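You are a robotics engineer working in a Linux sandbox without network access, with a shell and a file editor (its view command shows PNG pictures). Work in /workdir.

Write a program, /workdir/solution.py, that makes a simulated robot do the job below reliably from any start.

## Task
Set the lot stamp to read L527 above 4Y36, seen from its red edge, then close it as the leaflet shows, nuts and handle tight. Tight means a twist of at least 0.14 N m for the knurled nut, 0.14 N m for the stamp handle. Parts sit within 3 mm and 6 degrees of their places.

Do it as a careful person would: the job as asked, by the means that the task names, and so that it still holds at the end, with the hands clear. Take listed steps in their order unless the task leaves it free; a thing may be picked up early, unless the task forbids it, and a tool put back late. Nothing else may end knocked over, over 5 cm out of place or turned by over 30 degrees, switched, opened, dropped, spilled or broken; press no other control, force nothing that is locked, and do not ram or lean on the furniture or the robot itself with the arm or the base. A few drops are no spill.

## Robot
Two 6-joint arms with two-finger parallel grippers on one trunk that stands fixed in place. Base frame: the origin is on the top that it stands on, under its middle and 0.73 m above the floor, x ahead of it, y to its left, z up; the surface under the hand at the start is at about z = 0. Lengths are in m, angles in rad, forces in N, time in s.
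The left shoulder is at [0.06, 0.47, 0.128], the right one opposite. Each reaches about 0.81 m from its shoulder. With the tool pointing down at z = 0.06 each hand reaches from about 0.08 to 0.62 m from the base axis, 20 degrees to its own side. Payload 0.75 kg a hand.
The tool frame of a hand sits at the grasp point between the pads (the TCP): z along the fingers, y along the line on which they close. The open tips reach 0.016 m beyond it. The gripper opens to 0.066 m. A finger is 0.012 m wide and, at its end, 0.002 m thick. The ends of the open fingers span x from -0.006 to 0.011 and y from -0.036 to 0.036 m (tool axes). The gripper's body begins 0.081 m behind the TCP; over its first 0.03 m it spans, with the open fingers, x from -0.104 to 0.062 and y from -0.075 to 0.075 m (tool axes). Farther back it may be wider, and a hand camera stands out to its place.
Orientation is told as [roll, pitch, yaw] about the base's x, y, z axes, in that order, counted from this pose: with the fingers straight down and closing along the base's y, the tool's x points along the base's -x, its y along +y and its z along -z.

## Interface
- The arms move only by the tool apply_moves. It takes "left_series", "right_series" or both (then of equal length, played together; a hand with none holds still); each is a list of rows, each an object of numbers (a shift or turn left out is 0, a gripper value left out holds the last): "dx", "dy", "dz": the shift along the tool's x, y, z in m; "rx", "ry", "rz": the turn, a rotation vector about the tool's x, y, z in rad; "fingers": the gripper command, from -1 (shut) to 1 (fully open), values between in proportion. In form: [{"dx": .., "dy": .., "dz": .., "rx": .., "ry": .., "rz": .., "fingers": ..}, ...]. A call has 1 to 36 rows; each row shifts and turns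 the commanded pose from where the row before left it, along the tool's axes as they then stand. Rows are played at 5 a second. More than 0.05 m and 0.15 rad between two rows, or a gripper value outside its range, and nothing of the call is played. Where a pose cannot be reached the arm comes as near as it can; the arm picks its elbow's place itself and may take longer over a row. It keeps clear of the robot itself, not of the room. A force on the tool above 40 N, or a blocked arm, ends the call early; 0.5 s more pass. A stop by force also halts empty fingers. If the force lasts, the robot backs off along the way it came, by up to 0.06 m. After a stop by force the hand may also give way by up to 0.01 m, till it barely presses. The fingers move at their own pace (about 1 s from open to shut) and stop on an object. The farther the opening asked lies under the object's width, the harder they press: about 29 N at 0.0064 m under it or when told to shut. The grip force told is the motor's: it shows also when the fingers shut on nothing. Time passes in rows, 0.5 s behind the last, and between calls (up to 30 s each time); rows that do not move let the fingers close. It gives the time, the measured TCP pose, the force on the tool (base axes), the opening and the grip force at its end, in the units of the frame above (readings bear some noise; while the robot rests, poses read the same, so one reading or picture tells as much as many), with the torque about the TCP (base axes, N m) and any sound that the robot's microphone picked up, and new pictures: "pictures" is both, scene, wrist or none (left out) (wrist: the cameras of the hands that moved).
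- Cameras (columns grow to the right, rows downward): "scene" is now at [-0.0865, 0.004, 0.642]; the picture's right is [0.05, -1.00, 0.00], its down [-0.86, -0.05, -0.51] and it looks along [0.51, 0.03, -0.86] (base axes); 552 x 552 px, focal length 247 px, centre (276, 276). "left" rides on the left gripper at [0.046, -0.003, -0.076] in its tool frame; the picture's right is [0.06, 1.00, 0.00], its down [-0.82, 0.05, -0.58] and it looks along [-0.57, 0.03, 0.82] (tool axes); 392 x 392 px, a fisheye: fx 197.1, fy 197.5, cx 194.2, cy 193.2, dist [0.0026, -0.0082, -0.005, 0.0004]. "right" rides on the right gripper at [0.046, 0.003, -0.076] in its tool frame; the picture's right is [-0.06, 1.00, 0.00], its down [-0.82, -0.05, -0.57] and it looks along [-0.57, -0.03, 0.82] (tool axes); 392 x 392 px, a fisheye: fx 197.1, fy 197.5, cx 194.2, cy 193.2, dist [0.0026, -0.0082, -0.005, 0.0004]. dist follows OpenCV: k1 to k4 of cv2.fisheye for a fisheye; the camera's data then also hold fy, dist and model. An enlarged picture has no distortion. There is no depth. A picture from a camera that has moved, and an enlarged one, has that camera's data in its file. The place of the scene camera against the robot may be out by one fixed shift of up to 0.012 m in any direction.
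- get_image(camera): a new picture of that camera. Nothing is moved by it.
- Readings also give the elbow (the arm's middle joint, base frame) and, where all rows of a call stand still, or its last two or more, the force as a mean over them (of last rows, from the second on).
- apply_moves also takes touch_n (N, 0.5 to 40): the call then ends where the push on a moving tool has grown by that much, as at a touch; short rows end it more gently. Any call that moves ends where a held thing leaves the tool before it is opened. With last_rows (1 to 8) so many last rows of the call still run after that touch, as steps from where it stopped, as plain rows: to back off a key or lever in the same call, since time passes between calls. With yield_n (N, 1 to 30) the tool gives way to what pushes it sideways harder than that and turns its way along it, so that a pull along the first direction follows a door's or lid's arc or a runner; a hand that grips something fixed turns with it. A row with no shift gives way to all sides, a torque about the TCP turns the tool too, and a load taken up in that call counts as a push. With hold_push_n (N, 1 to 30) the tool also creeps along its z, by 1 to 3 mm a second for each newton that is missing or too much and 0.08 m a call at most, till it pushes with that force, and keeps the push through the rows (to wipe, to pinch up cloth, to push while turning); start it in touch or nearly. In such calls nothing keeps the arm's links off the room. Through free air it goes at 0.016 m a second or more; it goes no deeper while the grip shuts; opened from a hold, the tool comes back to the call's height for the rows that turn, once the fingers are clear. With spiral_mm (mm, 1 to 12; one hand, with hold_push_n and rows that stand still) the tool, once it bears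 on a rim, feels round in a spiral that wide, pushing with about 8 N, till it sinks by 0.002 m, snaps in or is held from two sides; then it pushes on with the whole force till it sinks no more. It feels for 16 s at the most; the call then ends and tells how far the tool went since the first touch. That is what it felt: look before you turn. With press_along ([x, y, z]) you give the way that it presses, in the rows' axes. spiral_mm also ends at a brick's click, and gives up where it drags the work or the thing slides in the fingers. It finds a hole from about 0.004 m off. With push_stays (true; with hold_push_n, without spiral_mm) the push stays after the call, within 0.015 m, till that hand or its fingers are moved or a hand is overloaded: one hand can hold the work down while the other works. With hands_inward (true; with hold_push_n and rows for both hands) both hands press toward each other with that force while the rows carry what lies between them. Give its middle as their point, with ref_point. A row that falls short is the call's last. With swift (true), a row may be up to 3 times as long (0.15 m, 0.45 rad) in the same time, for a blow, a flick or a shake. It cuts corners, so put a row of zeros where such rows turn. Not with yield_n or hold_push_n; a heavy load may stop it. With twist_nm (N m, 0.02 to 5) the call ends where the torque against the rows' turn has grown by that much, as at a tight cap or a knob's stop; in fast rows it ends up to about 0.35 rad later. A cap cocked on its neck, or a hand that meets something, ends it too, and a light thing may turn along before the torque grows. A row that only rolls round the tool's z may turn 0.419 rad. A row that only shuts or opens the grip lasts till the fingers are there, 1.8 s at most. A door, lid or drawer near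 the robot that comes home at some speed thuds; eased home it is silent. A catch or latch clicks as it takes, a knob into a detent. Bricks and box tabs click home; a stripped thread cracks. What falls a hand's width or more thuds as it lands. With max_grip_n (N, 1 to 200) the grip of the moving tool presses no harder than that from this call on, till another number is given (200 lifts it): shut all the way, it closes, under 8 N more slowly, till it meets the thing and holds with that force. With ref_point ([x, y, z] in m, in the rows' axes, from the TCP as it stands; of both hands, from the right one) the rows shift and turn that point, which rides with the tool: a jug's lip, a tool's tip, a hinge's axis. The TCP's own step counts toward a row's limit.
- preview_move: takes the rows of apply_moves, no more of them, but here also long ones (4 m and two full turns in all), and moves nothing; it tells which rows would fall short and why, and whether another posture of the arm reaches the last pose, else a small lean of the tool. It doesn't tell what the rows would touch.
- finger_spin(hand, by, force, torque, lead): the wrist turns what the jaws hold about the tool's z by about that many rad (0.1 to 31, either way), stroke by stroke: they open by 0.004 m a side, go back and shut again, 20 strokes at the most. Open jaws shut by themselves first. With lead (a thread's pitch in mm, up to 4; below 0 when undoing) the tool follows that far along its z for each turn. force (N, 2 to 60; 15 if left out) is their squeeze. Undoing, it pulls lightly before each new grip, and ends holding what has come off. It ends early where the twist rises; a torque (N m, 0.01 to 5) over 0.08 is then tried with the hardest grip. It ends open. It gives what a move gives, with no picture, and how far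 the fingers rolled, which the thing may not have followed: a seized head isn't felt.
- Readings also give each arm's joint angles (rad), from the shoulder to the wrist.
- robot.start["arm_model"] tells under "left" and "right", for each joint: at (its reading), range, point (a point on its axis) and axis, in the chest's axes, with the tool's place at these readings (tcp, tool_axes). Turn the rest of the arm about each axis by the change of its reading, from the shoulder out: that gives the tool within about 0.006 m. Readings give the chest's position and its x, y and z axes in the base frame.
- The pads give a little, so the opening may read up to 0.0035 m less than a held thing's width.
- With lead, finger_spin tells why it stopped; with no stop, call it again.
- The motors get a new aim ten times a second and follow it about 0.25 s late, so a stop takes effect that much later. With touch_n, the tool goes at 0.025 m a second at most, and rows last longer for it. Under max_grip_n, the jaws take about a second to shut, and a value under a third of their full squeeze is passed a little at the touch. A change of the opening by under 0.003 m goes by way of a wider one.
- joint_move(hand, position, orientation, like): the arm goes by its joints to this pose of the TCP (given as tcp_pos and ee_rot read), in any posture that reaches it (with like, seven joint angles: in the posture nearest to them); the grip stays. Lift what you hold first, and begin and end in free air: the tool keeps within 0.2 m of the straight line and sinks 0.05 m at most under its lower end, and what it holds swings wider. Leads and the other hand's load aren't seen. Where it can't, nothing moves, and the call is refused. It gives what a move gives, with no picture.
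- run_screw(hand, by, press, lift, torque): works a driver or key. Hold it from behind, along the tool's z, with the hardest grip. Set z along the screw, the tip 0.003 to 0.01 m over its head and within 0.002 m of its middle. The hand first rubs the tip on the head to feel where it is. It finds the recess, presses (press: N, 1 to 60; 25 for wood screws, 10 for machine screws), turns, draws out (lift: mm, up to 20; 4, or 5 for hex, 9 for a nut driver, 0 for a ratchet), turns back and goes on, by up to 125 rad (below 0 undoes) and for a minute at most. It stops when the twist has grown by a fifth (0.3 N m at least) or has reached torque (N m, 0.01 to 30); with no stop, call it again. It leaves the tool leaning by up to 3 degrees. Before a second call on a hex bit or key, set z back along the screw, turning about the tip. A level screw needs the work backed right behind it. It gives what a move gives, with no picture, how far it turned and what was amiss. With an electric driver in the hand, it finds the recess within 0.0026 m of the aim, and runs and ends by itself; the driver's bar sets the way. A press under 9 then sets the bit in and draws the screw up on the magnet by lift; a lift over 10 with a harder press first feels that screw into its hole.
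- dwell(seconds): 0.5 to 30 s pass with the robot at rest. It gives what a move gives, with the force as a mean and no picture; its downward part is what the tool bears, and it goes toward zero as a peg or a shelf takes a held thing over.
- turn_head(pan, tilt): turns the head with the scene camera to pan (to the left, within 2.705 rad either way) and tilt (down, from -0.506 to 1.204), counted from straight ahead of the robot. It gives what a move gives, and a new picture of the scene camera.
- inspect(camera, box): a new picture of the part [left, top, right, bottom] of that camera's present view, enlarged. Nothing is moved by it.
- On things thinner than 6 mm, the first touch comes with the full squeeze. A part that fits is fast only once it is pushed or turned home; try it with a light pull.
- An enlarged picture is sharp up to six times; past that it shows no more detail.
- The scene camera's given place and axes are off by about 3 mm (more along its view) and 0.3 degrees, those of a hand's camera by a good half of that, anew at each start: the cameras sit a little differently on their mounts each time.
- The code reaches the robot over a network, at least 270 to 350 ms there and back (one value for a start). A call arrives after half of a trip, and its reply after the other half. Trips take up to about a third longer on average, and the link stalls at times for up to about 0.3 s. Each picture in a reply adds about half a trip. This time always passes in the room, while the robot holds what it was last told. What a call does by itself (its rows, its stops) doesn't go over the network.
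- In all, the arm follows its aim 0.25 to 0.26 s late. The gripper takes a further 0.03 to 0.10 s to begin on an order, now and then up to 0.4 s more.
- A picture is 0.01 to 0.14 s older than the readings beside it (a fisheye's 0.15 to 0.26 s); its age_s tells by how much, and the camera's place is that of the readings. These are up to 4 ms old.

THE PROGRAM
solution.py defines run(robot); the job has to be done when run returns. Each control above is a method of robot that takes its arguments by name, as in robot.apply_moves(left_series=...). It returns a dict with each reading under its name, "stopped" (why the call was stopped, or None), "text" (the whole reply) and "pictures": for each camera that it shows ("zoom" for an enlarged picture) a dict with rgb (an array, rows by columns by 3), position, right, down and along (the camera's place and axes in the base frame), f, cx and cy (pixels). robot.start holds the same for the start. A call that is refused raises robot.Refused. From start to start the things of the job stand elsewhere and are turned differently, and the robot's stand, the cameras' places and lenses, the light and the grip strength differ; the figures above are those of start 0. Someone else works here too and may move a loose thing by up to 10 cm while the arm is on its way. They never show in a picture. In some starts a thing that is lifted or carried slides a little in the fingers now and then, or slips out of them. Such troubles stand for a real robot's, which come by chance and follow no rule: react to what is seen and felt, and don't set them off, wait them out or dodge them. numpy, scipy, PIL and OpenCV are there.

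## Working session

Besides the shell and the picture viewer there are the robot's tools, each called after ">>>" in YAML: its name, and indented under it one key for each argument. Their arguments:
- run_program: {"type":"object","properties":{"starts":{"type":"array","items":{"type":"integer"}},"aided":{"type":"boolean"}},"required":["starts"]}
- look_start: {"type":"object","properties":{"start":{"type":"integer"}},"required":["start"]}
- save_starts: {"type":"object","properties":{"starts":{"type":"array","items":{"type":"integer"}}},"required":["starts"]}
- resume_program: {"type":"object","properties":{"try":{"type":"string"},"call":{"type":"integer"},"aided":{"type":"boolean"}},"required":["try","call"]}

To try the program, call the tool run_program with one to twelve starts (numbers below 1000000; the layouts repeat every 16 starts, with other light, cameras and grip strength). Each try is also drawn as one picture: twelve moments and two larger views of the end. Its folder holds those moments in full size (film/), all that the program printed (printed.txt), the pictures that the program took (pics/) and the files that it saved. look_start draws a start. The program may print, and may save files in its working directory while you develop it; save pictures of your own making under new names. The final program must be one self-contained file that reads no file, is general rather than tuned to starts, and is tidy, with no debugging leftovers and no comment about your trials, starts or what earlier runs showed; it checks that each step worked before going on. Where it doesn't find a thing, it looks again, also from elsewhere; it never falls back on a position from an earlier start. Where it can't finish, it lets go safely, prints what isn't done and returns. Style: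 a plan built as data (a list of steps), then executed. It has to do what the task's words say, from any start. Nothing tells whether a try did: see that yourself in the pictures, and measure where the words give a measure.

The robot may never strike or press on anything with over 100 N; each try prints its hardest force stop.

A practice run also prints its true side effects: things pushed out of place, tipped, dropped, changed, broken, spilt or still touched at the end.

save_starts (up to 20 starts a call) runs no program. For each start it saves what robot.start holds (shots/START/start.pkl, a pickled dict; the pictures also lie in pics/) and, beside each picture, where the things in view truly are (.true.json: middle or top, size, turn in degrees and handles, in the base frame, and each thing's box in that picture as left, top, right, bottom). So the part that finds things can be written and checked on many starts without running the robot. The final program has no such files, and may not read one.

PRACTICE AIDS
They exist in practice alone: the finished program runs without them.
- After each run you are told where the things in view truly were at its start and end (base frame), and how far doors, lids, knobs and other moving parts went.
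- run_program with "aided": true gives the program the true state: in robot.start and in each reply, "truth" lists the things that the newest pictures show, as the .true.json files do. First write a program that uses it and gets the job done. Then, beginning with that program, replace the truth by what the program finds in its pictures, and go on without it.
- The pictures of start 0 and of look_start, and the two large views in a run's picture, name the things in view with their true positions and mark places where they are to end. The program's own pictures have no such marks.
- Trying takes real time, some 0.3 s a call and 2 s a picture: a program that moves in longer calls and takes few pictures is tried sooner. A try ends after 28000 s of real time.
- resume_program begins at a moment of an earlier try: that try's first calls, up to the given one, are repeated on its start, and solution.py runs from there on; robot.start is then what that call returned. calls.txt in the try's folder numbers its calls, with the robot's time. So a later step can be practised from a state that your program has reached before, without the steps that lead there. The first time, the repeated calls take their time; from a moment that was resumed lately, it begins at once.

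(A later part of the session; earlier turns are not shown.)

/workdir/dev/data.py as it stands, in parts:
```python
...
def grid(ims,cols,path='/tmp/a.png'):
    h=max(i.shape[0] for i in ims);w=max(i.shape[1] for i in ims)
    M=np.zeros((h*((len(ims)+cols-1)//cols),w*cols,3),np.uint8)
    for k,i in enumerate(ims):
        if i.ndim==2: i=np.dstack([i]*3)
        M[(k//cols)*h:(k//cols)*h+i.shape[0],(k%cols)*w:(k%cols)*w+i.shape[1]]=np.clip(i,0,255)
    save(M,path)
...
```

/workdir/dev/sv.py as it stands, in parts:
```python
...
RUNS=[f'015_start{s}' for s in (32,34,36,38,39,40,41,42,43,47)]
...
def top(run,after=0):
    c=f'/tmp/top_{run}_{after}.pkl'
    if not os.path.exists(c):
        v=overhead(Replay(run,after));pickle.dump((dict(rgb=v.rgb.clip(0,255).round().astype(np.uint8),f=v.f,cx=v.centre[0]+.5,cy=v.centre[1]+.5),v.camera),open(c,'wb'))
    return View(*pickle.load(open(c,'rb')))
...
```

```bash
cd /workdir; for f in data lib ed logw xc fits tr sv s1 mkstate; do echo "## $f"; cat dev/$f.py; done; ls runs
```

```text
## data
import json,glob,os,pickle,numpy as np,cv2
from PIL import Image
def pic(path):
    path=path[:-4] if path.endswith('.png') else path
    d=json.load(open(path+'.json'))
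    d={k:(np.array(v) if isinstance(v,list) else v) for k,v in d.items()}
    d['rgb']=np.array(Image.open(path+'.png').convert('RGB'));d['path']=path
    return d
def pics(run,pat='*_zoom'): return [pic(p) for p in sorted(glob.glob(f'/workdir/runs/{run}/pics/{pat}.png'),key=lambda s:int(os.path.basename(s).split('_')[0]))]
def log(run): return pickle.load(open(f'/workdir/runs/{run}/log.pkl','rb'))
def truth(s):
    out=[]
    for c in ['scene','left','right']:
        for t in json.load(open(f'/workdir/shots/{s%16}/pics/000_{c}.true.json'))['things']:
            if 'centre' in t and not any(o['name']==t['name'] and o['centre']==t['centre'] for o in out): out.append(t)
    return out
def mosaic(P):
    cx=max(p['cx'] for p in P);cy=max(p['cy'] for p in P)
    W=int(round(cx-min(p['cx'] for p in P)))+552;H=int(round(cy-min(p['cy'] for p in P)))+552
    M=np.zeros((H,W,3),np.uint8)
    for p in P:
        u=int(round(cx-p['cx']));v=int(round(cy-p['cy']));M[v:v+552,u:u+552]=p['rgb']
    return dict(P[0],cx=cx,cy=cy,rgb=M)
def save(a,path='/tmp/a.png'): Image.fromarray(np.clip(a,0,255).astype(np.uint8)).save(path)
def grid(ims,cols,path='/tmp/a.png'):
    h=max(i.shape[0] for i in ims);w=max(i.shape[1] for i in ims)
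    M=np.zeros((h*((len(ims)+cols-1)//cols),w*cols,3),np.uint8)
    for k,i in enumerate(ims):
        if i.ndim==2: i=np.dstack([i]*3)
        M[(k//cols)*h:(k//cols)*h+i.shape[0],(k%cols)*w:(k%cols)*w+i.shape[1]]=np.clip(i,0,255)
    save(M,path)
def plot(series,w=450,h=330,title='',line=True):
    im=np.full((h,w,3),255,np.uint8)
    xs=np.concatenate([s[0] for s in series]);ys=np.concatenate([s[1] for s in series])
    x0,x1,y0,y1=xs.min(),xs.max(),ys.min(),ys.max()
    f=lambda x,y:(int(35+(x-x0)/(x1-x0+1e-9)*(w-45)),int(h-20-(y-y0)/(y1-y0+1e-9)*(h-30)))
    def ticks(a,b):
        st=10**np.floor(np.log10((b-a)/4+1e-9));st*=[k for k in(1,2,5,10) if (b-a)/st/k<=9][0]
        return np.arange(np.ceil(a/st),np.floor(b/st)+1)*st
    for t in ticks(x0,x1): cv2.line(im,f(t,y0),f(t,y1),(220,220,220));cv2.putText(im,'%g'%t,(f(t,y0)[0]-8,h-5),0,.35,(0,0,0))
    for t in ticks(y0,y1): cv2.line(im,f(x0,t),f(x1,t),(220,220,220));cv2.putText(im,'%g'%t,(2,f(x0,t)[1]+3),0,.35,(0,0,0))
    for k,(x,y) in enumerate(series):
        c=[(220,0,0),(0,0,220),(0,160,0),(200,120,0),(150,0,150),(0,150,150)][k%6];P=[f(a,b) for a,b in zip(x,y)]
        if line: cv2.polylines(im,[np.array(P)],False,c,1,cv2.LINE_AA)
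        for p in P: cv2.circle(im,p,2,c,-1)
    cv2.putText(im,title,(40,12),0,.45,(0,0,0));return im
## lib
import glob as _g
from data import *
for _f in sorted(_g.glob('/workdir/src/*.py')):
    exec(compile(open(_f).read(),_f,'exec'))
np.set_printoptions(precision=2,suppress=True,linewidth=200)
def draw(view,items,k=2,crop=None):
    im=cv2.resize(view.rgb,None,fx=k,fy=k,interpolation=cv2.INTER_CUBIC).clip(0,255).astype(np.uint8) if crop is None else None
    o=np.zeros(2)
    if crop is not None:
        c,h=crop;o=np.rint(view.project(c)).astype(int)-h
        im=cv2.resize(cv2.getRectSubPix(view.rgb,(2*h,2*h),(float(o[0]+h-.5),float(o[1]+h-.5))),None,fx=k,fy=k,interpolation=cv2.INTER_CUBIC).clip(0,255).astype(np.uint8)
    for n,it in enumerate(items):
        col=[(0,255,0),(255,0,255),(0,255,255),(255,255,0)][n%4]
        for p in view.outline(*it)[1]:
            q=(p-o+.5)*k-.5
            cv2.circle(im,(int(q[0]*16),int(q[1]*16)),10,col,-1,cv2.LINE_AA,4)
    return im
def show6(v): return '[%6.2f %6.2f %6.2f | %5.2f %5.2f %5.2f]'%(*(v[:3]/MM),*(v[3:]/DEG))
def label(im,t):
    im=np.ascontiguousarray(im);cv2.putText(im,t,(3,14),0,.45,(255,255,0),1,cv2.LINE_AA);return im
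class Fake:
    def __init__(s,L): s.start=L[0][2]
def notes(run):
    L=log(run);P=iter(sorted(glob.glob(f'/workdir/runs/{run}/pics/*_zoom.png'),key=lambda p:int(os.path.basename(p).split('_')[0])));out=[];f=None
    for n,k,r in L:
        if n=='inspect':f=next(P,None);r['file']=f
        if n=='note':out.append(dict(k,file=f))
    return L,out
## ed
import glob
def sub(old,new,count=1):
    hits=[f for f in sorted(glob.glob('/workdir/src/*.py')) if old in open(f).read()]
    assert len(hits)>=1,('NOT FOUND',old[:80])
    n=sum(open(f).read().count(old) for f in hits)
    assert count==0 or n==count,('COUNT',n,old[:80])
    for f in hits:
        s=open(f).read();open(f,'w').write(s.replace(old,new))
def between(a,b,new):
    hits=[f for f in sorted(glob.glob('/workdir/src/*.py')) if a in open(f).read()]
    assert len(hits)==1,(hits,a)
    s=open(hits[0]).read();assert s.count(a)==1,a
    i=s.index(a);j=s.index(b,i+len(a)) if b else len(s)
    open(hits[0],'w').write(s[:i]+new+s[j:])
## logw


import pickle, sys, io, traceback
class Log:
    def __init__(s,robot):
        s.r=robot;s.log=[];s.start=robot.start;s.Refused=robot.Refused;s.n=0;s.t=0
        s.add('start',{},robot.start)
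    def add(s,name,kw,r):
        d={k:v for k,v in r.items() if k!='pictures'};d['n']=s.n;s.t=r.get('time',s.t)
        d['pictures']={c:{k:v for k,v in p.items() if k!='rgb'} for c,p in (r.get('pictures') or {}).items()}
        s.log.append((name,kw,d))
    def note(s,**k): s.log.append(('note',dict(k,n=s.n),{}))
    def __getattr__(s,name):
        def f(**kw):
            s.n+=1;r=getattr(s.r,name)(**kw);s.add(name,kw,r);return r
        return f
    def save(s): pickle.dump(s.log,open('log.pkl','wb'))
np.set_printoptions(precision=2,suppress=True,linewidth=200)
def show6(v): return '[%.2f %.2f %.2f | %.2f %.2f %.2f]'%(*(v[:3]/MM),*(v[3:]/DEG))
def logged(main):
    def run(robot):
        global LOG
        LOG=Log(robot);old=sys.stdout;sys.stdout=open('out.txt','w',buffering=1)
        try: main(LOG)
        except Exception: traceback.print_exc(file=sys.stdout);old.write('CRASH '+traceback.format_exc()[-300:])
        finally: sys.stdout.close();sys.stdout=old;LOG.save()
    return run
## xc
def tpose(t): return flat([*t['centre'][:2],t['foot_top_z'][0]],t['yaw']*DEG)
SIGN=dict(two='2',three='3',four='4',five='5',six='6',seven='7',eight='8',nine='9',l='L',y='Y',m='M')
def things_of(r):
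    tr=r.get('truth') or [];tr=tr['things'] if isinstance(tr,dict) else tr
    return [t for t in tr if 'foot_top_z' in t]
def fill(bench,tr):
    for t in tr:
        n=t['name'];T=tpose(t)
        if 'type' in n: bench.things.append(Thing(TYPES,T,SIGN[n.split()[-2]]))
        if 'frame' in n: bench.frame=Thing(FRAMES,T@pose([0,.0015,0]));bench.things.append(bench.frame)
        if 'plate' in n: bench.things.append(Thing(PLATES,T))
        if 'nut' in n: bench.things.append(Thing(NUTS,T))
        if 'handle' in n: bench.things.append(Thing(HANDLES,T))
        if 'board' in n: bench.boards.append((BOARD,T))
_measure=measure
def measure(view,shape,guesses,reach,spread,others=()):
    f=_measure(view,shape,guesses,reach,spread,others);nm=lambda s:[k for k,v in globals().items() if v is s][0]
    print('  [%d t%.0f] %s %s m%.2f n%d'%(LOG.n,LOG.t,sys._getframe(1).f_code.co_name,nm(shape),f.match,f.count),show6(gap(f.pose,guesses[0])))
    LOG.note(tag=nm(shape),cam=view.camera,pose=f.pose,guesses=guesses,reach=reach,spread=spread,others=[(nm(s),T) for s,T in others],blur=view.blur,clear=np.packbits(view.clear),match=f.match,by=sys._getframe(1).f_code.co_name);return f
def tell(h,*names):
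    r=h.reply
    print('    t%.0f open %.1f F'%(r['time'],h.opening/MM),np.array(r[h.name+'_force']),'M',np.array(r[h.name+'_wrist_torque']),'z %.1f'%(h.tool[2,3]/MM),[(t['name'][:9],t['centre'],t['yaw'],t['tilt']) for t in things_of(r) if any(n in t['name'] for n in names)],extra(r))
def extra(r): return [l for l in r['text'].split('\n') if not l.startswith(('time','left_','right_','chest','head','truth','left joints','right joints'))]
def resumed(robot):
    s=dict(START,**START['first'])
    for p in s['pictures'].values():p['rgb']=np.zeros((392,392,3))
    s['pictures']['scene']['rgb']=np.zeros((552,552,3));robot.start=s
def reset(h):
    h.take(START);T=h.reading;h.take(h.robot.joint_move(hand=h.name,position=T[:3,3].tolist(),orientation=Rotation.from_matrix(T[:3,:3]@DOWN).as_euler('xyz').tolist()));h.command=T
## fits
from lib import *
import sys
def view_of(k):
    v=View(pic(k['file']),k['cam'],k['blur']);v.clear=np.unpackbits(k['clear'])[:v.clear.size].reshape(v.clear.shape);return v
def others_of(k): return [(globals()[n],T) for n,T in k['others']]
def show(k,size=300):
    v=view_of(k);im=draw(v,[(globals()[k['tag']],k['pose'],others_of(k))],size/len(v.rgb))
    m=cv2.resize(v.clear,im.shape[:2]);im[cv2.morphologyEx(m,cv2.MORPH_GRADIENT,np.ones((2,2)))>0]=(255,0,0)
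    return label(im,'%d %s %.2f'%(k['n'],k['by'],k['match']))
if __name__=='__main__':
    ims=[]
    for a in sys.argv[1:]:
        if 'start' in a:L,N=notes(a)
        else: ims+=[k for k in N if k['n']==int(a) and 'cam' in k][-1:]
    s=380 if len(ims)<=8 else 300
    grid([show(k,s) for k in ims],min(len(ims),4 if s==380 else 5))
## tr
from lib import *
import sys
L=log(sys.argv[1]);last=[]
for n,k,r in L:
    tr=r.get('truth') or [];tr=tr['things'] if isinstance(tr,dict) else tr
    f=[(t['centre'],t['yaw'],t['tilt']) for t in tr if sys.argv[2] in t['name']]
    if f and not all(x in last for x in f): last=f;print(r['n'],n,f)
## sv
from lib import *
import time
SIGN=dict(two='2',three='3',four='4',five='5',six='6',seven='7',eight='8',nine='9',l='L',y='Y',m='M')
RUNS=[f'015_start{s}' for s in (32,34,36,38,39,40,41,42,43,47)]
class Replay:
    def __init__(s,run,after=0):
        F=sorted(glob.glob(f'/workdir/runs/{run}/pics/*.png'),key=lambda p:int(os.path.basename(p).split('_')[0]))
        i=[i for i,f in enumerate(F) if 'scene' in f and not os.path.basename(f).startswith('000')][after];s.F=iter(F[i:])
    def turn_head(s,**k):return {'pictures':{'scene':pic(next(s.F))}}
    def inspect(s,**k):return {'pictures':{'zoom':pic(next(s.F))}}
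def top(run,after=0):
    c=f'/tmp/top_{run}_{after}.pkl'
    if not os.path.exists(c):
        v=overhead(Replay(run,after));pickle.dump((dict(rgb=v.rgb.clip(0,255).round().astype(np.uint8),f=v.f,cx=v.centre[0]+.5,cy=v.centre[1]+.5),v.camera),open(c,'wb'))
    return View(*pickle.load(open(c,'rb')))
def alltruth(run):
    out=[]
    for n,k,r in log(run):
        tr=r.get('truth') or [];tr=tr['things'] if isinstance(tr,dict) else tr
        for t in tr:
            if 'centre' in t and not any(o['name']==t['name'] and norm(np.subtract(o['centre'],t['centre']))<.004 for o in out):out.append(t)
    return out
def old(run):
    c=f'/tmp/top_{run}_0.pkl'
    if os.path.exists(c):return
    M=mosaic(pics(run));camera=pose(M["position"], np.stack([-Y, -X, -Z], axis=1));cy,cx=(BENCH_HIGH-camera[:2,3])*OVERHEAD_SCALE;h,w=((BENCH_HIGH-BENCH_LOW)*OVERHEAD_SCALE).astype(int);j=dict(f=camera[2,3]*OVERHEAD_SCALE,cx=cx,cy=cy)
    j['rgb']=cv2.warpPerspective(M['rgb'],lens_matrix(j)@camera[:3,:3].T@camera_pose(M)[:3,:3]@np.linalg.inv(lens_matrix(M)),(w,h),flags=cv2.INTER_CUBIC);pickle.dump((j,camera),open(c,'wb'))
## s1
from sv import *
import sys
SH=[np.array([.06,.47,.128]),np.array([.06,-.47,.128])]
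def do(r,after=0,B=None):
    t0=time.time();v=top(r,after);c0=v.camera;S=Survey(v,SH);B=Bench();B.fixtures+=S.fixtures();B.boards=S.boards();t1=time.time()
    F=S.frame(B)
    if F is not None:B.frame=Thing(FRAMES,F);B.frame.sure=1;B.things.append(B.frame)
    for k in (PLATES,HANDLES,NUTS,TYPES):B.things+=S.parts(k,B)
    print(r,'t %.1f %.1f'%(t1-t0,time.time()-t1),show6(gap(v.camera,c0)),len(B.boards),[T[:2,3].round(3).tolist() for _,T in B.fixtures[1:]])
    return S,B
def compare(r,S,B):
    out=[];used=[]
    for t in alltruth(r):
        k=[k for k in (FRAMES,PLATES,HANDLES,NUTS,TYPES) if k.name in t['name']]
        if 'board' in t['name']:
            d=min([norm(T[:2,3]-t['centre'][:2]) for _,T in B.boards]+[9])
            if d>.006:out.append('board %.0f'%(d/MM))
        if not k:continue
        c=[x for x in B.things if x.kind is k[0]];x=min(c,key=lambda x:norm(x.middle-t['centre']),default=None)
        if x is None or norm(x.middle-t['centre'])>.025:out.append('MISSING '+t['name']);continue
        used.append(x);d=(x.middle-t['centre'])/MM;bad=norm(d[:2])>6 or abs(tilt_of(x.pose)/DEG-t['tilt'])>4;dy=wrap(yaw_of(x.pose)-t['yaw']*DEG)/DEG
        if k[0] is TYPES and t['tilt']==0:bad|=x.sign!=SIGN[t['name'].split()[-2]] or abs(dy)>5 or x.sure<1.3
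        elif k[0] is FRAMES:bad|=abs(dy)>2
        else:bad|=x.sure<.38
        if bad:out.append('%s>%s %s tilt %.0f/%d s%.2f'%(t['name'][:9],x.sign,d.round(),tilt_of(x.pose)/DEG,t['tilt'],x.sure))
    print('   ','; '.join(out+['EXTRA %s %s %.2f'%(x,x.middle,x.sure) for x in B.things if x not in used]))
if __name__=='__main__':
    for r in [RUNS[int(a)] if a.isdigit() else a for a in sys.argv[1:]] or RUNS:compare(r,*do(r))
## mkstate
from lib import *
import sys
def plain(x):
    if isinstance(x,dict):return {k:plain(v) for k,v in x.items()}
    if isinstance(x,(list,tuple)):return [plain(v) for v in x]
    return x.tolist() if hasattr(x,'tolist') else x
L,N=notes(sys.argv[1]);s=L[0][2];n=int(sys.argv[2])
st=[k for k in N if 'state' in k and k['n']<=n];rd=[r for _,_,r in L if 'left_tcp_pos' in r and r['n']<=n][-1]
open('/workdir/dev/state.py','w').write('START=%r\nSTATE=%r\n'%(plain(dict({k:v for k,v in rd.items() if k not in('truth','text')},arm_model=s['arm_model'],pictures=s['pictures'],first={k:v for k,v in s.items() if k.startswith(('left','right'))})),plain(st[-1]['state']) if st else None))
if st:print('state of call',st[-1]['n'])
002_start1
003_start0
004_start14
005_start1
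005_start11
005_start13
005_start15
005_start3
005_start5
006_start12
006_start14
006_start30
007_start12
007_start30
008_start30
009_start30
010_start13
010_start14
011_start14
011_start8
012_start8
013_start8
014_start8
015_start32
015_start34
015_start36
015_start38
015_start39
015_start40
015_start41
015_start42
015_start43
015_start47
```

View /workdir/start0/pics/000_scene.png

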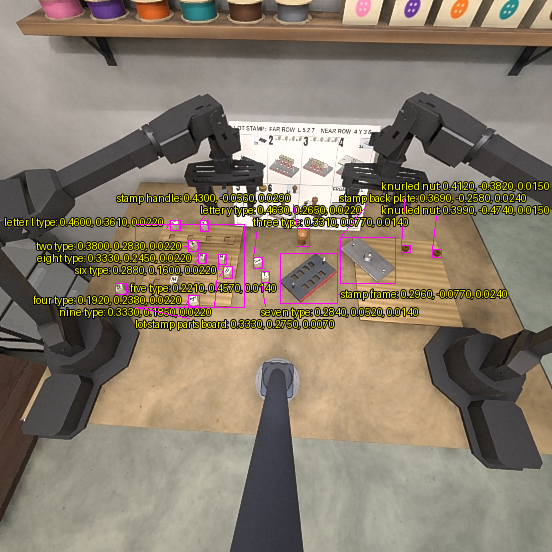

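```bash
cd /workdir; ls runs/011_start8 runs/011_start8/film; head -c 7000 runs/011_start8/out.txt; cd dev; python3 -c "
from sv import *
ims=[cv2.resize(top(r).rgb,None,fx=.25,fy=.25,interpolation=cv2.INTER_AREA) for r in RUNS[:9]]
grid(ims,3)
"
```

```text
runs/011_start8:
calls.txt
film
film.png
log.pkl
out.txt
pics
printed.txt
solution.py

runs/011_start8/film:
00_0s.png
01_36s.png
02_62s.png
03_102s.png
04_159s.png
05_197s.png
06_279s.png
07_347s.png
08_488s.png
09_671s.png
10_789s.png
11_924s.png
  [6 t21] calibrate FRAME m0.77 n650 [1.13 -6.72 -1.80 | -0.95 -0.96 1.56]
  [8 t27] calibrate FRAME m0.76 n629 [-1.30 -0.35 0.17 | 0.12 0.05 -0.01]
  [11 t42] calibrate FRAME m0.76 n678 [2.50 -1.71 0.80 | 0.40 -0.84 0.59]
  [14 t56] calibrate FRAME m0.73 n701 [0.50 -1.07 -0.70 | -0.87 0.29 0.20]
  [16 t61] calibrate FRAME m0.73 n674 [0.63 -0.25 -0.27 | -0.10 0.16 -0.17]
  [18 t69] calibrate FRAME m0.69 n689 [-0.42 -0.19 -0.35 | 0.02 -0.08 -0.02]
  [20 t75] calibrate FRAME m0.79 n640 [-0.05 -0.30 0.41 | 0.03 -0.01 0.02]
[-0.37 -0.35  0.22  0.79  0.98 -1.53] [-2.31 -0.34 3.17 | 0.00 0.00 -0.00] [-2.51 -0.70 3.08 | 0.15 -0.06 0.00] [-3.28 -1.21 -0.11 | -0.01 -0.00 0.27]
  [24 t90] calibrate FRAME m0.80 n666 [-3.10 9.06 3.19 | 2.67 0.82 -2.84]
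  [26 t96] calibrate FRAME m0.77 n788 [-1.31 4.38 0.25 | -0.63 -0.27 0.33]
  [28 t102] calibrate FRAME m0.78 n634 [0.11 1.50 -0.61 | 0.29 0.33 -0.09]
  [30 t110] calibrate FRAME m0.73 n726 [-0.13 0.14 -0.74 | 0.47 -0.12 0.05]
  [32 t115] calibrate FRAME m0.73 n686 [-0.13 -0.82 0.38 | 0.35 0.05 -0.14]
  [34 t124] calibrate FRAME m0.79 n719 [-0.27 0.46 -0.03 | 0.01 0.12 0.02]
  [36 t131] calibrate FRAME m0.72 n654 [0.15 -0.24 0.17 | 0.54 0.61 0.19]
[-0.17  0.19  0.43 -0.79  0.9  -3.02] [2.11 -1.64 -1.97 | -0.00 0.00 0.00] [1.77 -1.32 -2.02 | -0.09 -0.19 -0.01] [-0.04 -0.51 -0.28 | 0.05 0.05 0.01]
== type L
  [39 t147] examine TYPE m0.87 n113 [-3.62 -0.76 0.57 | -0.03 0.01 0.71]
  [41 t150] examine TYPE m0.77 n98 [-0.40 0.40 0.49 | 0.05 0.09 -0.19]
    t159 open 20.6 F [-1.2  1.5 -4.4] M [-0.15 -0.17 -0.01] z 54.8 [] ["left joints allow a turn about the tool's z of: [2.793, -3.142]"]
   grip [0.34 -0.04 1.65 | 0.10 0.19 0.13]
  [49 t164] examine_held TYPE m0.72 n76 [-0.92 0.65 -0.90 | 0.36 0.06 -0.09]
   grip [1.35 -0.57 2.54 | -0.02 0.53 0.22]
  [50 t164] examine FRAME m0.75 n347 [0.13 1.10 0.22 | -0.04 -0.12 0.01]
   aligned 8 [-0.11 -0.72 15.85 | 0.02 -0.32 0.19]
   down [-0.20 -2.74 11.62 | -0.34 -0.25 -0.15]
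    t177 open 20.6 F [ 1.  -2.6 14. ] M [ 0.37  0.09 -0.03] z 46.6 [] ["left joints allow a turn about the tool's z of: [3.316, -2.793]"]
   aligned 3 [-0.11 -0.06 14.83 | -0.19 -0.17 0.19]
   down [0.12 0.88 6.27 | 0.07 -0.17 0.09]
    t182 open 20.6 F [0.8 2.3 1.7] M [-0.06  0.01  0.03] z 41.2 [] ["left joints allow a turn about the tool's z of: [3.316, -2.793]"]
   seat [0.44 0.93 -0.18 | 0.32 -0.16 -0.01]
    t184 open 20.6 F [ 0.  -3.6 11.2] M [0.25 0.17 0.  ] z 34.7 [('stamp fra', [0.172, -0.028, 0.024], -63.0, 0)] ["left joints allow a turn about the tool's z of: [3.316, -2.793]"]
  [69 t190] examine TYPE m0.87 n68 [0.40 -0.16 0.47 | -0.17 -0.03 0.20]
== type 5
  [71 t197] examine TYPE m0.90 n93 [-4.94 -0.88 0.13 | 0.05 0.16 0.32]
  [73 t200] examine TYPE m0.70 n99 [0.05 0.07 0.20 | -0.06 -0.07 -0.03]
    t210 open 20.6 F [-0.2 -0.5 -7.4] M [ 0.03 -0.2   0.01] z 55.9 [] ["left joints allow a turn about the tool's z of: [1.92, -4.189]"]
   grip [0.43 -0.14 1.82 | 0.37 0.38 -0.21]
  [82 t218] examine_held TYPE m0.70 n76 [-0.30 -0.25 -2.37 | -0.11 -0.36 -0.37]
   grip [0.41 -0.62 4.17 | 0.11 0.10 0.16]
  [83 t218] examine FRAME m0.67 n366 [0.55 -0.98 -0.49 | -0.16 0.01 0.19]
   aligned 1 [-0.11 0.11 14.24 | 0.02 -0.09 0.07]
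   down [0.52 -1.16 11.82 | -0.37 0.02 0.13]
    t224 open 20.6 F [ 0.1 -5.  15.1] M [0.42 0.12 0.01] z 47.8 [] ["left joints allow a turn about the tool's z of: [3.316, -2.793]"]
   aligned 5 [0.16 0.13 17.45 | -0.23 0.37 0.05]
   down [0.33 -1.86 11.92 | -0.67 0.32 0.06]
    t232 open 20.6 F [ 0.3 -5.4 13.2] M [0.36 0.03 0.03] z 47.9 [] ["left joints allow a turn about the tool's z of: [3.316, -2.793]"]
   aligned 5 [-0.25 -0.04 15.02 | -0.21 -0.02 -0.10]
   down [0.39 -1.34 11.89 | -0.52 -0.06 -0.10]
    t239 open 20.6 F [ 0.9 -3.8 14.6] M [0.42 0.05 0.  ] z 47.9 [] ["left joints allow a turn about the tool's z of: [3.316, -2.793]"]
   aligned 6 [0.06 0.06 14.63 | -0.05 -0.06 0.18]
   down [0.07 0.97 6.04 | -0.00 -0.04 0.20]
    t247 open 20.6 F [ 0.9 -2.6  3.9] M [ 0.24  0.05 -0.02] z 42.0 [] ["left joints allow a turn about the tool's z of: [3.316, -2.793]"]
   seat [-0.21 1.05 0.15 | -0.00 -0.05 0.21]
    t249 open 20.6 F [0.1 1.7 7.9] M [ 0.28  0.11 -0.02] z 36.1 [('stamp fra', [0.172, -0.028, 0.024], -63.0, 0)] ["left joints allow a turn about the tool's z of: [3.316, -2.793]"]
  [110 t255] examine TYPE m0.87 n82 [-0.29 0.76 1.57 | 0.11 0.08 0.31]
== type 2
  [112 t262] examine TYPE m0.76 n97 [-3.83 -0.33 0.34 | -0.14 -0.10 0.12]
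  [114 t265] examine TYPE m0.80 n99 [0.36 -0.11 -0.32 | -0.18 -0.25 -0.07]
    t271 open 20.6 F [-0.8  2.3 -4.2] M [-0.18 -0.11 -0.01] z 50.5 [] ["left joints allow a turn about the tool's z of: [5.76, -0.175]"]
   grip [-0.16 0.01 -0.27 | -0.04 0.02 0.06]
  [120 t279] examine_held TYPE m0.72 n66 [-0.54 -0.30 -0.05 | -0.09 0.18 -0.16]
   grip [-0.17 -0.60 -0.22 | 0.16 0.02 0.22]
  [121 t279] examine FRAME m0.79 n390 [-0.78 0.66 0.56 | -0.14 0.23 -0.11]
   aligned 10 [0.43 -1.15 16.82 | -0.62 0.33 0.01]
   down [0.81 -0.31 10.84 | -0.52 0.38 -0.09]
    t295 open 20.6 F [-0.2 -2.4  2.6] M [ 0.29  0.   -0.03] z 43.0 [] ["left joints allow a turn about the tool's z of: [3.142, -2.793]"]
   aligned 10 [-0.13 -1.50 18.26 | -0.34 0.41 0.12]
   down [0.13 -0.86 11.16 | -0.07 0.16 0.19]
    t307 open 20.6 F [ 0.9 -1.8  3.7] M [0.27 0.12 0.02] z 43.3 [] ["left joints allow a turn about the tool's z of: [3.142, -2.793]"]
   aligned 6 [-0.15 0.11 16.88 | -0.23 -0.38 -0.09]
   down [0.15 -0.16 8.11 | -0.13 -0.33 -0.07]
    t315 open 20.6 F [ 0.1 -3.   3.6] M [0.18 0.01 0.03] z 40.2 [] ["left joints allow a turn about the tool's z of: [3.316, -2.793]"]
   seat [0.31 -0.25 0.13 | -0.06 -0.23 -0.17]
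    t317 open 20.6 F [-0.7 -4.  11.5] M [0.53 0.04 0.02] z 32.2 [('stamp fra', [0.172, -0.028, 0.024], -63.0, 0)] ["left joints allow a turn about the tool's z of: [3.142, -2.793]"]
  [156 t324] examine TYPE m0.83 n82 [0.34 -1.09 0.91 | 0.10 -0.02 -0.13]
== type 7
  [158 t329] examine TYPE m0.81 n97 [-3.92 -0.41 -0.08 | -0.05 -0.01 0.02]
  [160 t331] examine TYPE m0.79 n97 [-0.07 0.08 0.32 | -0.01 0.03 -0.03]
    t342 open 20.6 F [-0.5  1.3 -6.2] M [-0.17 -0.15  0.03] z 59.1 [] ["left joints allow a turn about the tool's z of: [3.316, -2.618]"]
   grip [-0.28 0.06 -2.72 | -0.17 -0.43 -0.08]
  [169 t347] examine_held TYPE m0.73 n62 [-0.50 -0.50 0.32 | -0.23 0.58 -0.22]
   grip [-0.49 -0.61 -3.04 | 0.46 -0.37 0.13]
  [170 t347] examine FRAME m0.75 n328 [-0.02 -0.17 -0.25 | -0.04 0.20 -0.06]
   aligned 3 [0.15 0.11 15.61 | -0.04 0.00 0.05]
   down [-0.11 0.31 8.56 | 0.21 0.14 0.00]
    t356 open 20.6 F [ 0.1 -1.7  3.6] M [ 0.25 -0.01 -0.02] z 37.5 [] ["left joints allow a turn about the tool's z of: [3.142, -2.793]"]
   seat [0.46 0.49 0.97 | 0.39 0.04 -0.10]
    t358 open 20.6 F [-1.   2.7  9.8] M [ 0.27  0.19 -0.06] z 29.9 [('stamp fra', [0.172, -0.028, 0.024], -63.0, 0)] ["left joints allow a turn about the tool's z of: [3.142, -2.793]"]
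  [180 t362] examine TYPE m0.84 n82 [0.48 -0.46 0.82
```

View /tmp/a.png

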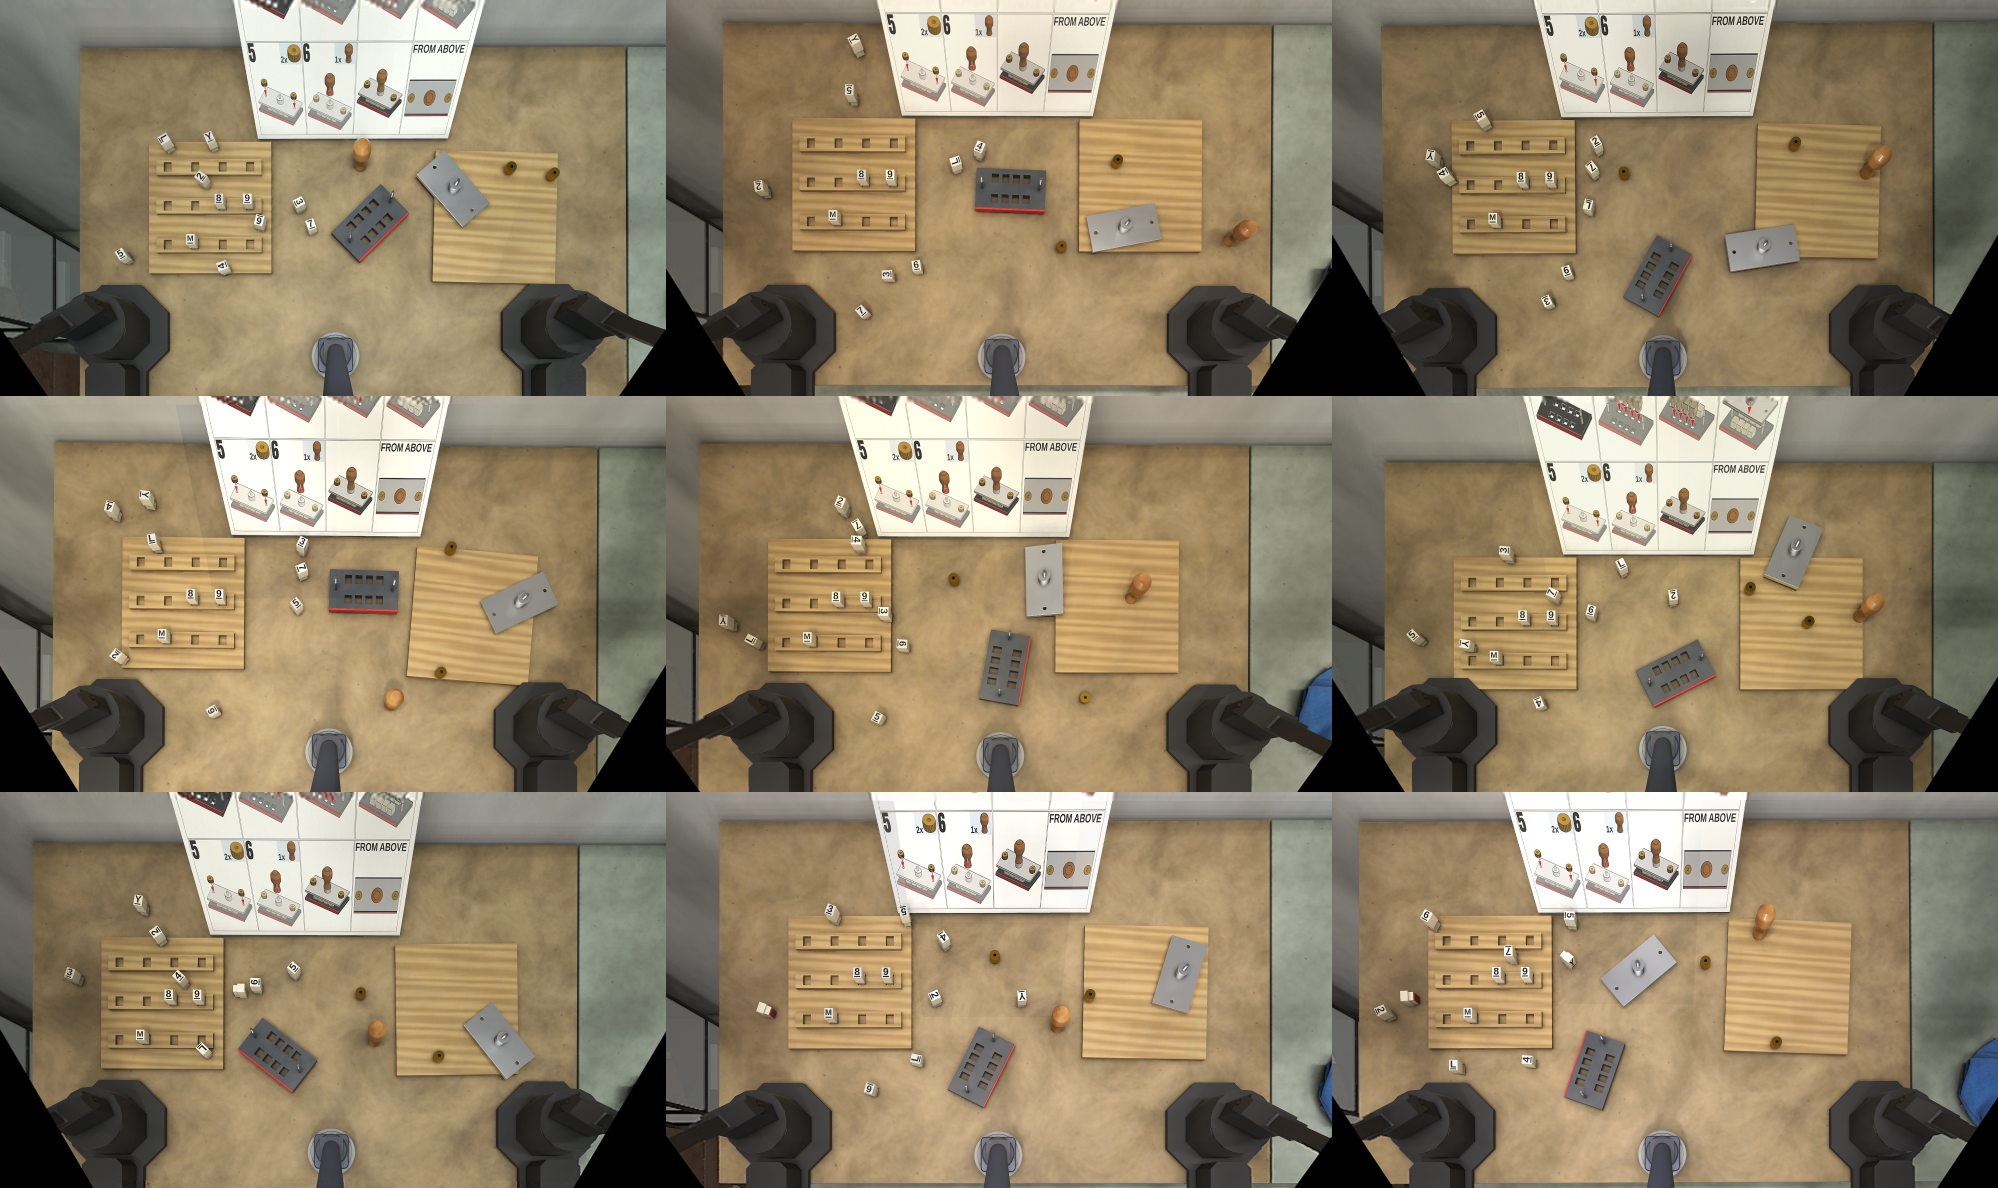

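```bash
cd /workdir; cut -c1-210 runs/014_start8/out.txt | sed 's/\["right joints.*//' | grep -v "examine NUT\|examine HANDLE" | sed -n '1,22p;50,85p'
```

```text
  [2 t664] examine PLATE m0.68 n220 [0.80 0.19 1.56 | -2.02 -0.43 0.65]
== nut
    t680 open 20.3 F [ 0.1 -0.2 -6.1] M [ 0.13 -0.18  0.02] z 43.7 [] []
  [13 t685] examine_held NUT m0.61 n56 [0.63 1.15 -1.61 | 2.36 -1.60 0.06]
   grip [-2.19 0.12 1.12 | 0.07 -2.94 -0.03]
  [14 t685] examine PLATE m0.92 n141 [-0.83 0.00 1.09 | 1.97 -1.75 -0.17]
  [15 t685] start PLATE m0.81 n116 [-0.25 0.00 0.09 | -0.01 -0.00 -0.05]
  [16 t685] start STUD m0.55 n82 [-0.68 -0.96 -0.01 | 0.00 -0.01 0.00]
G [198.05 -85.33  34.09]
   aligned 3 [0.02 0.04 17.03 | -0.20 0.11 -0.11]
   down [-0.01 -0.35 10.73 | -0.02 0.07 0.02]
    down 21 t694 q5 0.263 lag 0.001 [197.22 -87.21  53.54] o20.3 [-0.5, 1.7, 9.7] M 0.02 [('d n', 0.054, -155.0, 3)] []
   aligned 9 [-0.61 1.54 17.69 | 0.07 -0.01 0.01]
   down [-0.25 3.13 10.28 | 0.20 -0.03 -0.09]
    down 31 t705 q5 0.268 lag -0.003 [196.97 -83.76  53.09] o19.6 [1.2, 1.1, 5.1] M -0.04 [('d n', 0.053, -143.0, 4)] []
   seat 32 [0.37 1.42 4.29 | 0.36 0.02 0.32]
    seat 32 t707 q5 0.256 lag 0.003 [197.61 -85.5   47.09] o19.6 [-1.0, 0.5, 7.5] M 0.02 [('d n', 0.047, -143.0, 0)] []
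rolls [-2.6  2.6]
    grip 36 t716 q5 -2.551 lag 0.004 [197.88 -85.11  48.86] o20.6 [0.1, 6.0, -0.4] M -0.01 [('fra', 0.024, -63.0, 0), ('bac', 0.045, 117.0, 0), ('d n', 0.047, -143.0, 0)] []
    turn 38 t731 q5 2.639 lag 0.009 [198.09 -84.5   47.68] o20.6 [4.4, 6.8, -0.3] M 0.02 [('fra', 0.024, -63.0, 0), ('bac', 0.045, 117.0, 0), ('d n', 0.047, -81.0, 0)] []
pull 2.045191726688489
    pull 39 t733 q5 2.640 lag -0.004 [196.86 -85.8   49.69] o20.6 [-0.6, 0.8, -10.2] M -0.06 [('d n', 0.048, -81.0, 1)] []
   down [-0.59 0.20 10.69 | -0.02 -0.26 0.01]
    down 120 t956 q5 -0.067 lag -0.004 [143.23  26.03  53.46] o19.2 [1.0, 4.7, 4.3] M 0.02 [('d n', 0.042, -33.0, 0), ('d n', 0.053, -71.0, 1)] []
   aligned 2 [0.01 -0.15 16.88 | -0.01 -0.20 0.11]
   down [-0.60 0.45 10.36 | 0.16 -0.22 0.07]
    down 123 t961 q5 -0.069 lag -0.005 [143.22  26.25  53.13] o19.2 [0.2, 3.0, 4.4] M 0.03 [('d n', 0.042, -33.0, 0), ('d n', 0.053, -71.0, 1)] []
   seat 124 [-1.03 0.71 5.92 | 0.45 -0.19 0.08]
    seat 124 t962 q5 -0.069 lag -0.008 [142.79  26.47  48.69] o19.2 [0.6, 4.6, 3.1] M 0.0 [('d n', 0.042, -32.0, 0), ('d n', 0.048, -71.0, 1)] []
rolls [-1.3  2.6]
    grip 131 t973 q5 -1.239 lag -0.008 [143.34  26.6   48.28] o20.6 [-1.5, -6.7, 2.0] M -0.03 [('fra', 0.024, -64.0, 0), ('bac', 0.045, 116.0, 0), ('d n', 0.042, -33.0, 0), ('d n', 0.047, -72.0, 0)] []
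    turn 132 t984 q5 2.640 lag 0.007 [142.97  26.08  47.59] o20.6 [1.1, 9.2, -5.1] M 0.03 [('fra', 0.024, -63.0, 0), ('bac', 0.045, 117.0, 0), ('d n', 0.042, -33.0, 0), ('d n', 0.047, 65.0, 0)] []
pull 0.4195041637106156
    pull 133 t986 q5 2.639 lag -0.005 [142.04  24.94  48.  ] o20.6 [-1.1, 4.1, -9.7] M 0.01 [('d n', 0.042, -32.0, 0), ('d n', 0.047, 65.0, 0)] []
    grip 140 t1001 q5 -1.242 lag -0.003 [142.34  25.12  48.48] o20.6 [-2.2, -12.5, -0.5] M -0.01 [('fra', 0.024, -63.0, 0), ('bac', 0.045, 117.0, 0), ('d n', 0.042, -32.0, 0), ('d n', 0.047, 65.0, 0)] []
    turn 141 t1012 q5 2.646 lag 0.000 [142.28  26.32  47.4 ] o20.6 [4.0, 11.9, 1.8] M 0.05 [('fra', 0.024, -63.0, 0), ('bac', 0.045, 117.0, 0), ('d n', 0.042, -32.0, 0), ('d n', 0.046, -158.0, 0)] []
pull 1.6310368810136255
    pull 142 t1013 q5 2.647 lag -0.007 [142.11  25.47  49.01] o20.6 [-0.4, -3.3, -10.4] M 0.0 [('d n', 0.042, -32.0, 1), ('d n', 0.048, -158.0, 1)] []
    grip 149 t1028 q5 -1.241 lag -0.003 [142.77  27.96  47.25] o20.6 [1.2, 3.3, -1.2] M -0.01 [('fra', 0.024, -64.0, 0), ('bac', 0.045, 116.0, 0), ('d n', 0.042, -33.0, 0), ('d n', 0.046, -159.0, 0)] []
    turn 150 t1040 q5 2.650 lag -0.004 [142.    26.35  46.4 ] o20.6 [2.8, 13.9, -0.1] M 0.06 [('fra', 0.024, -63.0, 0), ('bac', 0.045, 117.0, 0), ('d n', 0.042, -33.0, 0), ('d n', 0.046, -22.0, 0)] []
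    grip 157 t1055 q5 -1.241 lag -0.010 [142.56  26.45  45.76] o20.6 [1.9, 13.0, -0.1] M 0.0 [('fra', 0.024, -63.0, 0), ('bac', 0.045, 117.0, 0), ('d n', 0.042, -33.0, 0), ('d n', 0.046, -22.0, 0)] []
    turn 158 t1065 q5 2.643 lag 0.001 [142.39  27.52  44.99] o20.6 [0.9, 3.2, -0.1] M 0.0 [('fra', 0.024, -64.0, 0), ('bac', 0.045, 116.0, 0), ('d n', 0.042, -33.0, 0), ('d n', 0.045, 116.0, 0)] []
    grip 165 t1080 q5 -1.238 lag -0.007 [143.04  27.31  46.07] o20.6 [0.0, 0.9, -0.4] M 0.01 [('fra', 0.024, -64.0, 0), ('bac', 0.045, 116.0, 0), ('d n', 0.042, -33.0, 0), ('d n', 0.045, 116.0, 0)] []
    turn 166 t1091 q5 2.650 lag -0.005 [142.81  28.31  45.28] o20.6 [3.0, 13.6, 0.2] M 0.02 [('fra', 0.024, -64.0, 0), ('bac', 0.045, 116.0, 0), ('d n', 0.042, -33.0, 0), ('d n', 0.044, -105.0, 0)] []
    grip 173 t1106 q5 -1.239 lag -0.011 [143.86  26.9   43.98] o20.3 [0.8, 3.7, -0.8] M -0.01 [('fra', 0.024, -64.0, 0), ('bac', 0.045, 116.0, 0), ('d n', 0.042, -33.0, 0), ('d n', 0.044, -105.0, 0)] []
    turn 174 t1114 q5 2.647 lag -0.002 [141.87  28.1   43.3 ] o19.2 [1.1, 10.1, -0.1] M 0.01 [('fra', 0.024, -64.0, 0), ('bac', 0.045, 116.0, 0), ('d n', 0.042, -33.0, 0), ('d n', 0.044, 43.0, 0)] []
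    grip 179 t1126 q5 -1.244 lag -0.009 [142.43  27.22  44.16] o19.6 [2.3, 13.3, 0.5] M 0.03 [('fra', 0.024, -63.0, 0), ('bac', 0.045, 116.0, 0), ('d n', 0.042, -33.0, 0), ('d n', 0.044, 43.0, 0)] []
    turn 180 t1136 q5 2.642 lag -0.002 [142.47  27.5   43.5 ] o19.2 [1.7, 9.8, 1.0] M 0.03 [('fra', 0.024, -64.0, 0), ('bac', 0.045, 116.0, 0), ('d n', 0.042, -33.0, 0), ('d n', 0.043, 179.0, 0)] []
    grip 185 t1149 q5 -1.241 lag -0.006 [142.71  27.61  43.95] o19.6 [1.8, 7.6, 0.4] M 0.05 [('fra', 0.024, -64.0, 0), ('bac', 0.045, 116.0, 0), ('d n', 0.042, -33.0, 0), ('d n', 0.043, 178.0, 0)] []
    turn 186 t1156 q5 2.643 lag -0.002 [142.49  27.63  43.3 ] o19.6 [1.0, 7.4, -6.4] M 0.01 [('fra', 0.024, -64.0, 0), ('bac', 0.045, 116.0, 0), ('d n', 0.042, -33.0, 0), ('d n', 0.042, -46.0, 0)] []
    grip 193 t1172 q5 -1.238 lag -0.015 [142.92  27.06  42.58] o19.2 [-3.2, -11.0, 0.7] M -0.02 [('fra', 0.024, -63.0, 0), ('bac', 0.045, 116.0, 0), ('d n', 0.042, -33.0, 0), ('d n', 0.042, -48.0, 0)] []
    turn 194 t1185 q5 2.638 lag 0.001 [142.73  29.07  42.18] o19.2 [3.1, 13.7, -0.6] M 0.03 [('fra', 0.024, -64.0, 0), ('bac', 0.045, 116.0, 0), ('d n', 0.042, -33.0, 0), ('d n', 0.042, 89.0, 0)] []
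    grip 201 t1200 q5 -1.241 lag -0.007 [143.54  28.35  41.49] o19.2 [0.0, -4.0, 3.2] M 0.01 [('fra', 0.024, -64.0, 0), ('bac', 0.045, 116.0, 0), ('d n', 0.042, -34.0, 0), ('d n', 0.042, 87.0, 0)] []
the right arm stopped: stopped in row 26 (right hand): the torque grew by the amount asked; the commanded pose is now the measured one
    turn 202 t1211 q5 1.950 lag 0.000 [143.42  29.07  40.99] o19.2 [-0.2, 3.7, 1.0] M -0.14 [('fra', 0.024, -65.0, 0), ('bac', 0.045, 116.0, 0), ('d n', 0.042, -34.0, 0), ('d n', 0.041, -97.0, 0)] ['stopped in 
done 6.072288275403492
    probe 203 t1212 q5 2.049 lag 0.020 [144.18  29.99  40.88] o19.6 [0.0, -3.6, -4.8] M 0.14 [('fra', 0.024, -65.0, 0), ('bac', 0.045, 115.0, 0), ('d n', 0.042, -34.0, 0), ('d n', 0.041, -102.0, 0)] []
    probe 204 t1214 q5 2.140 lag 0.027 [144.66  30.32  40.87] o19.6 [2.2, 10.7, -4.5] M 0.2 [('fra', 0.024, -65.0, 0), ('bac', 0.045, 115.0, 0), ('d n', 0.042, -35.0, 0), ('d n', 0.041, -107.0, 0)] []
```

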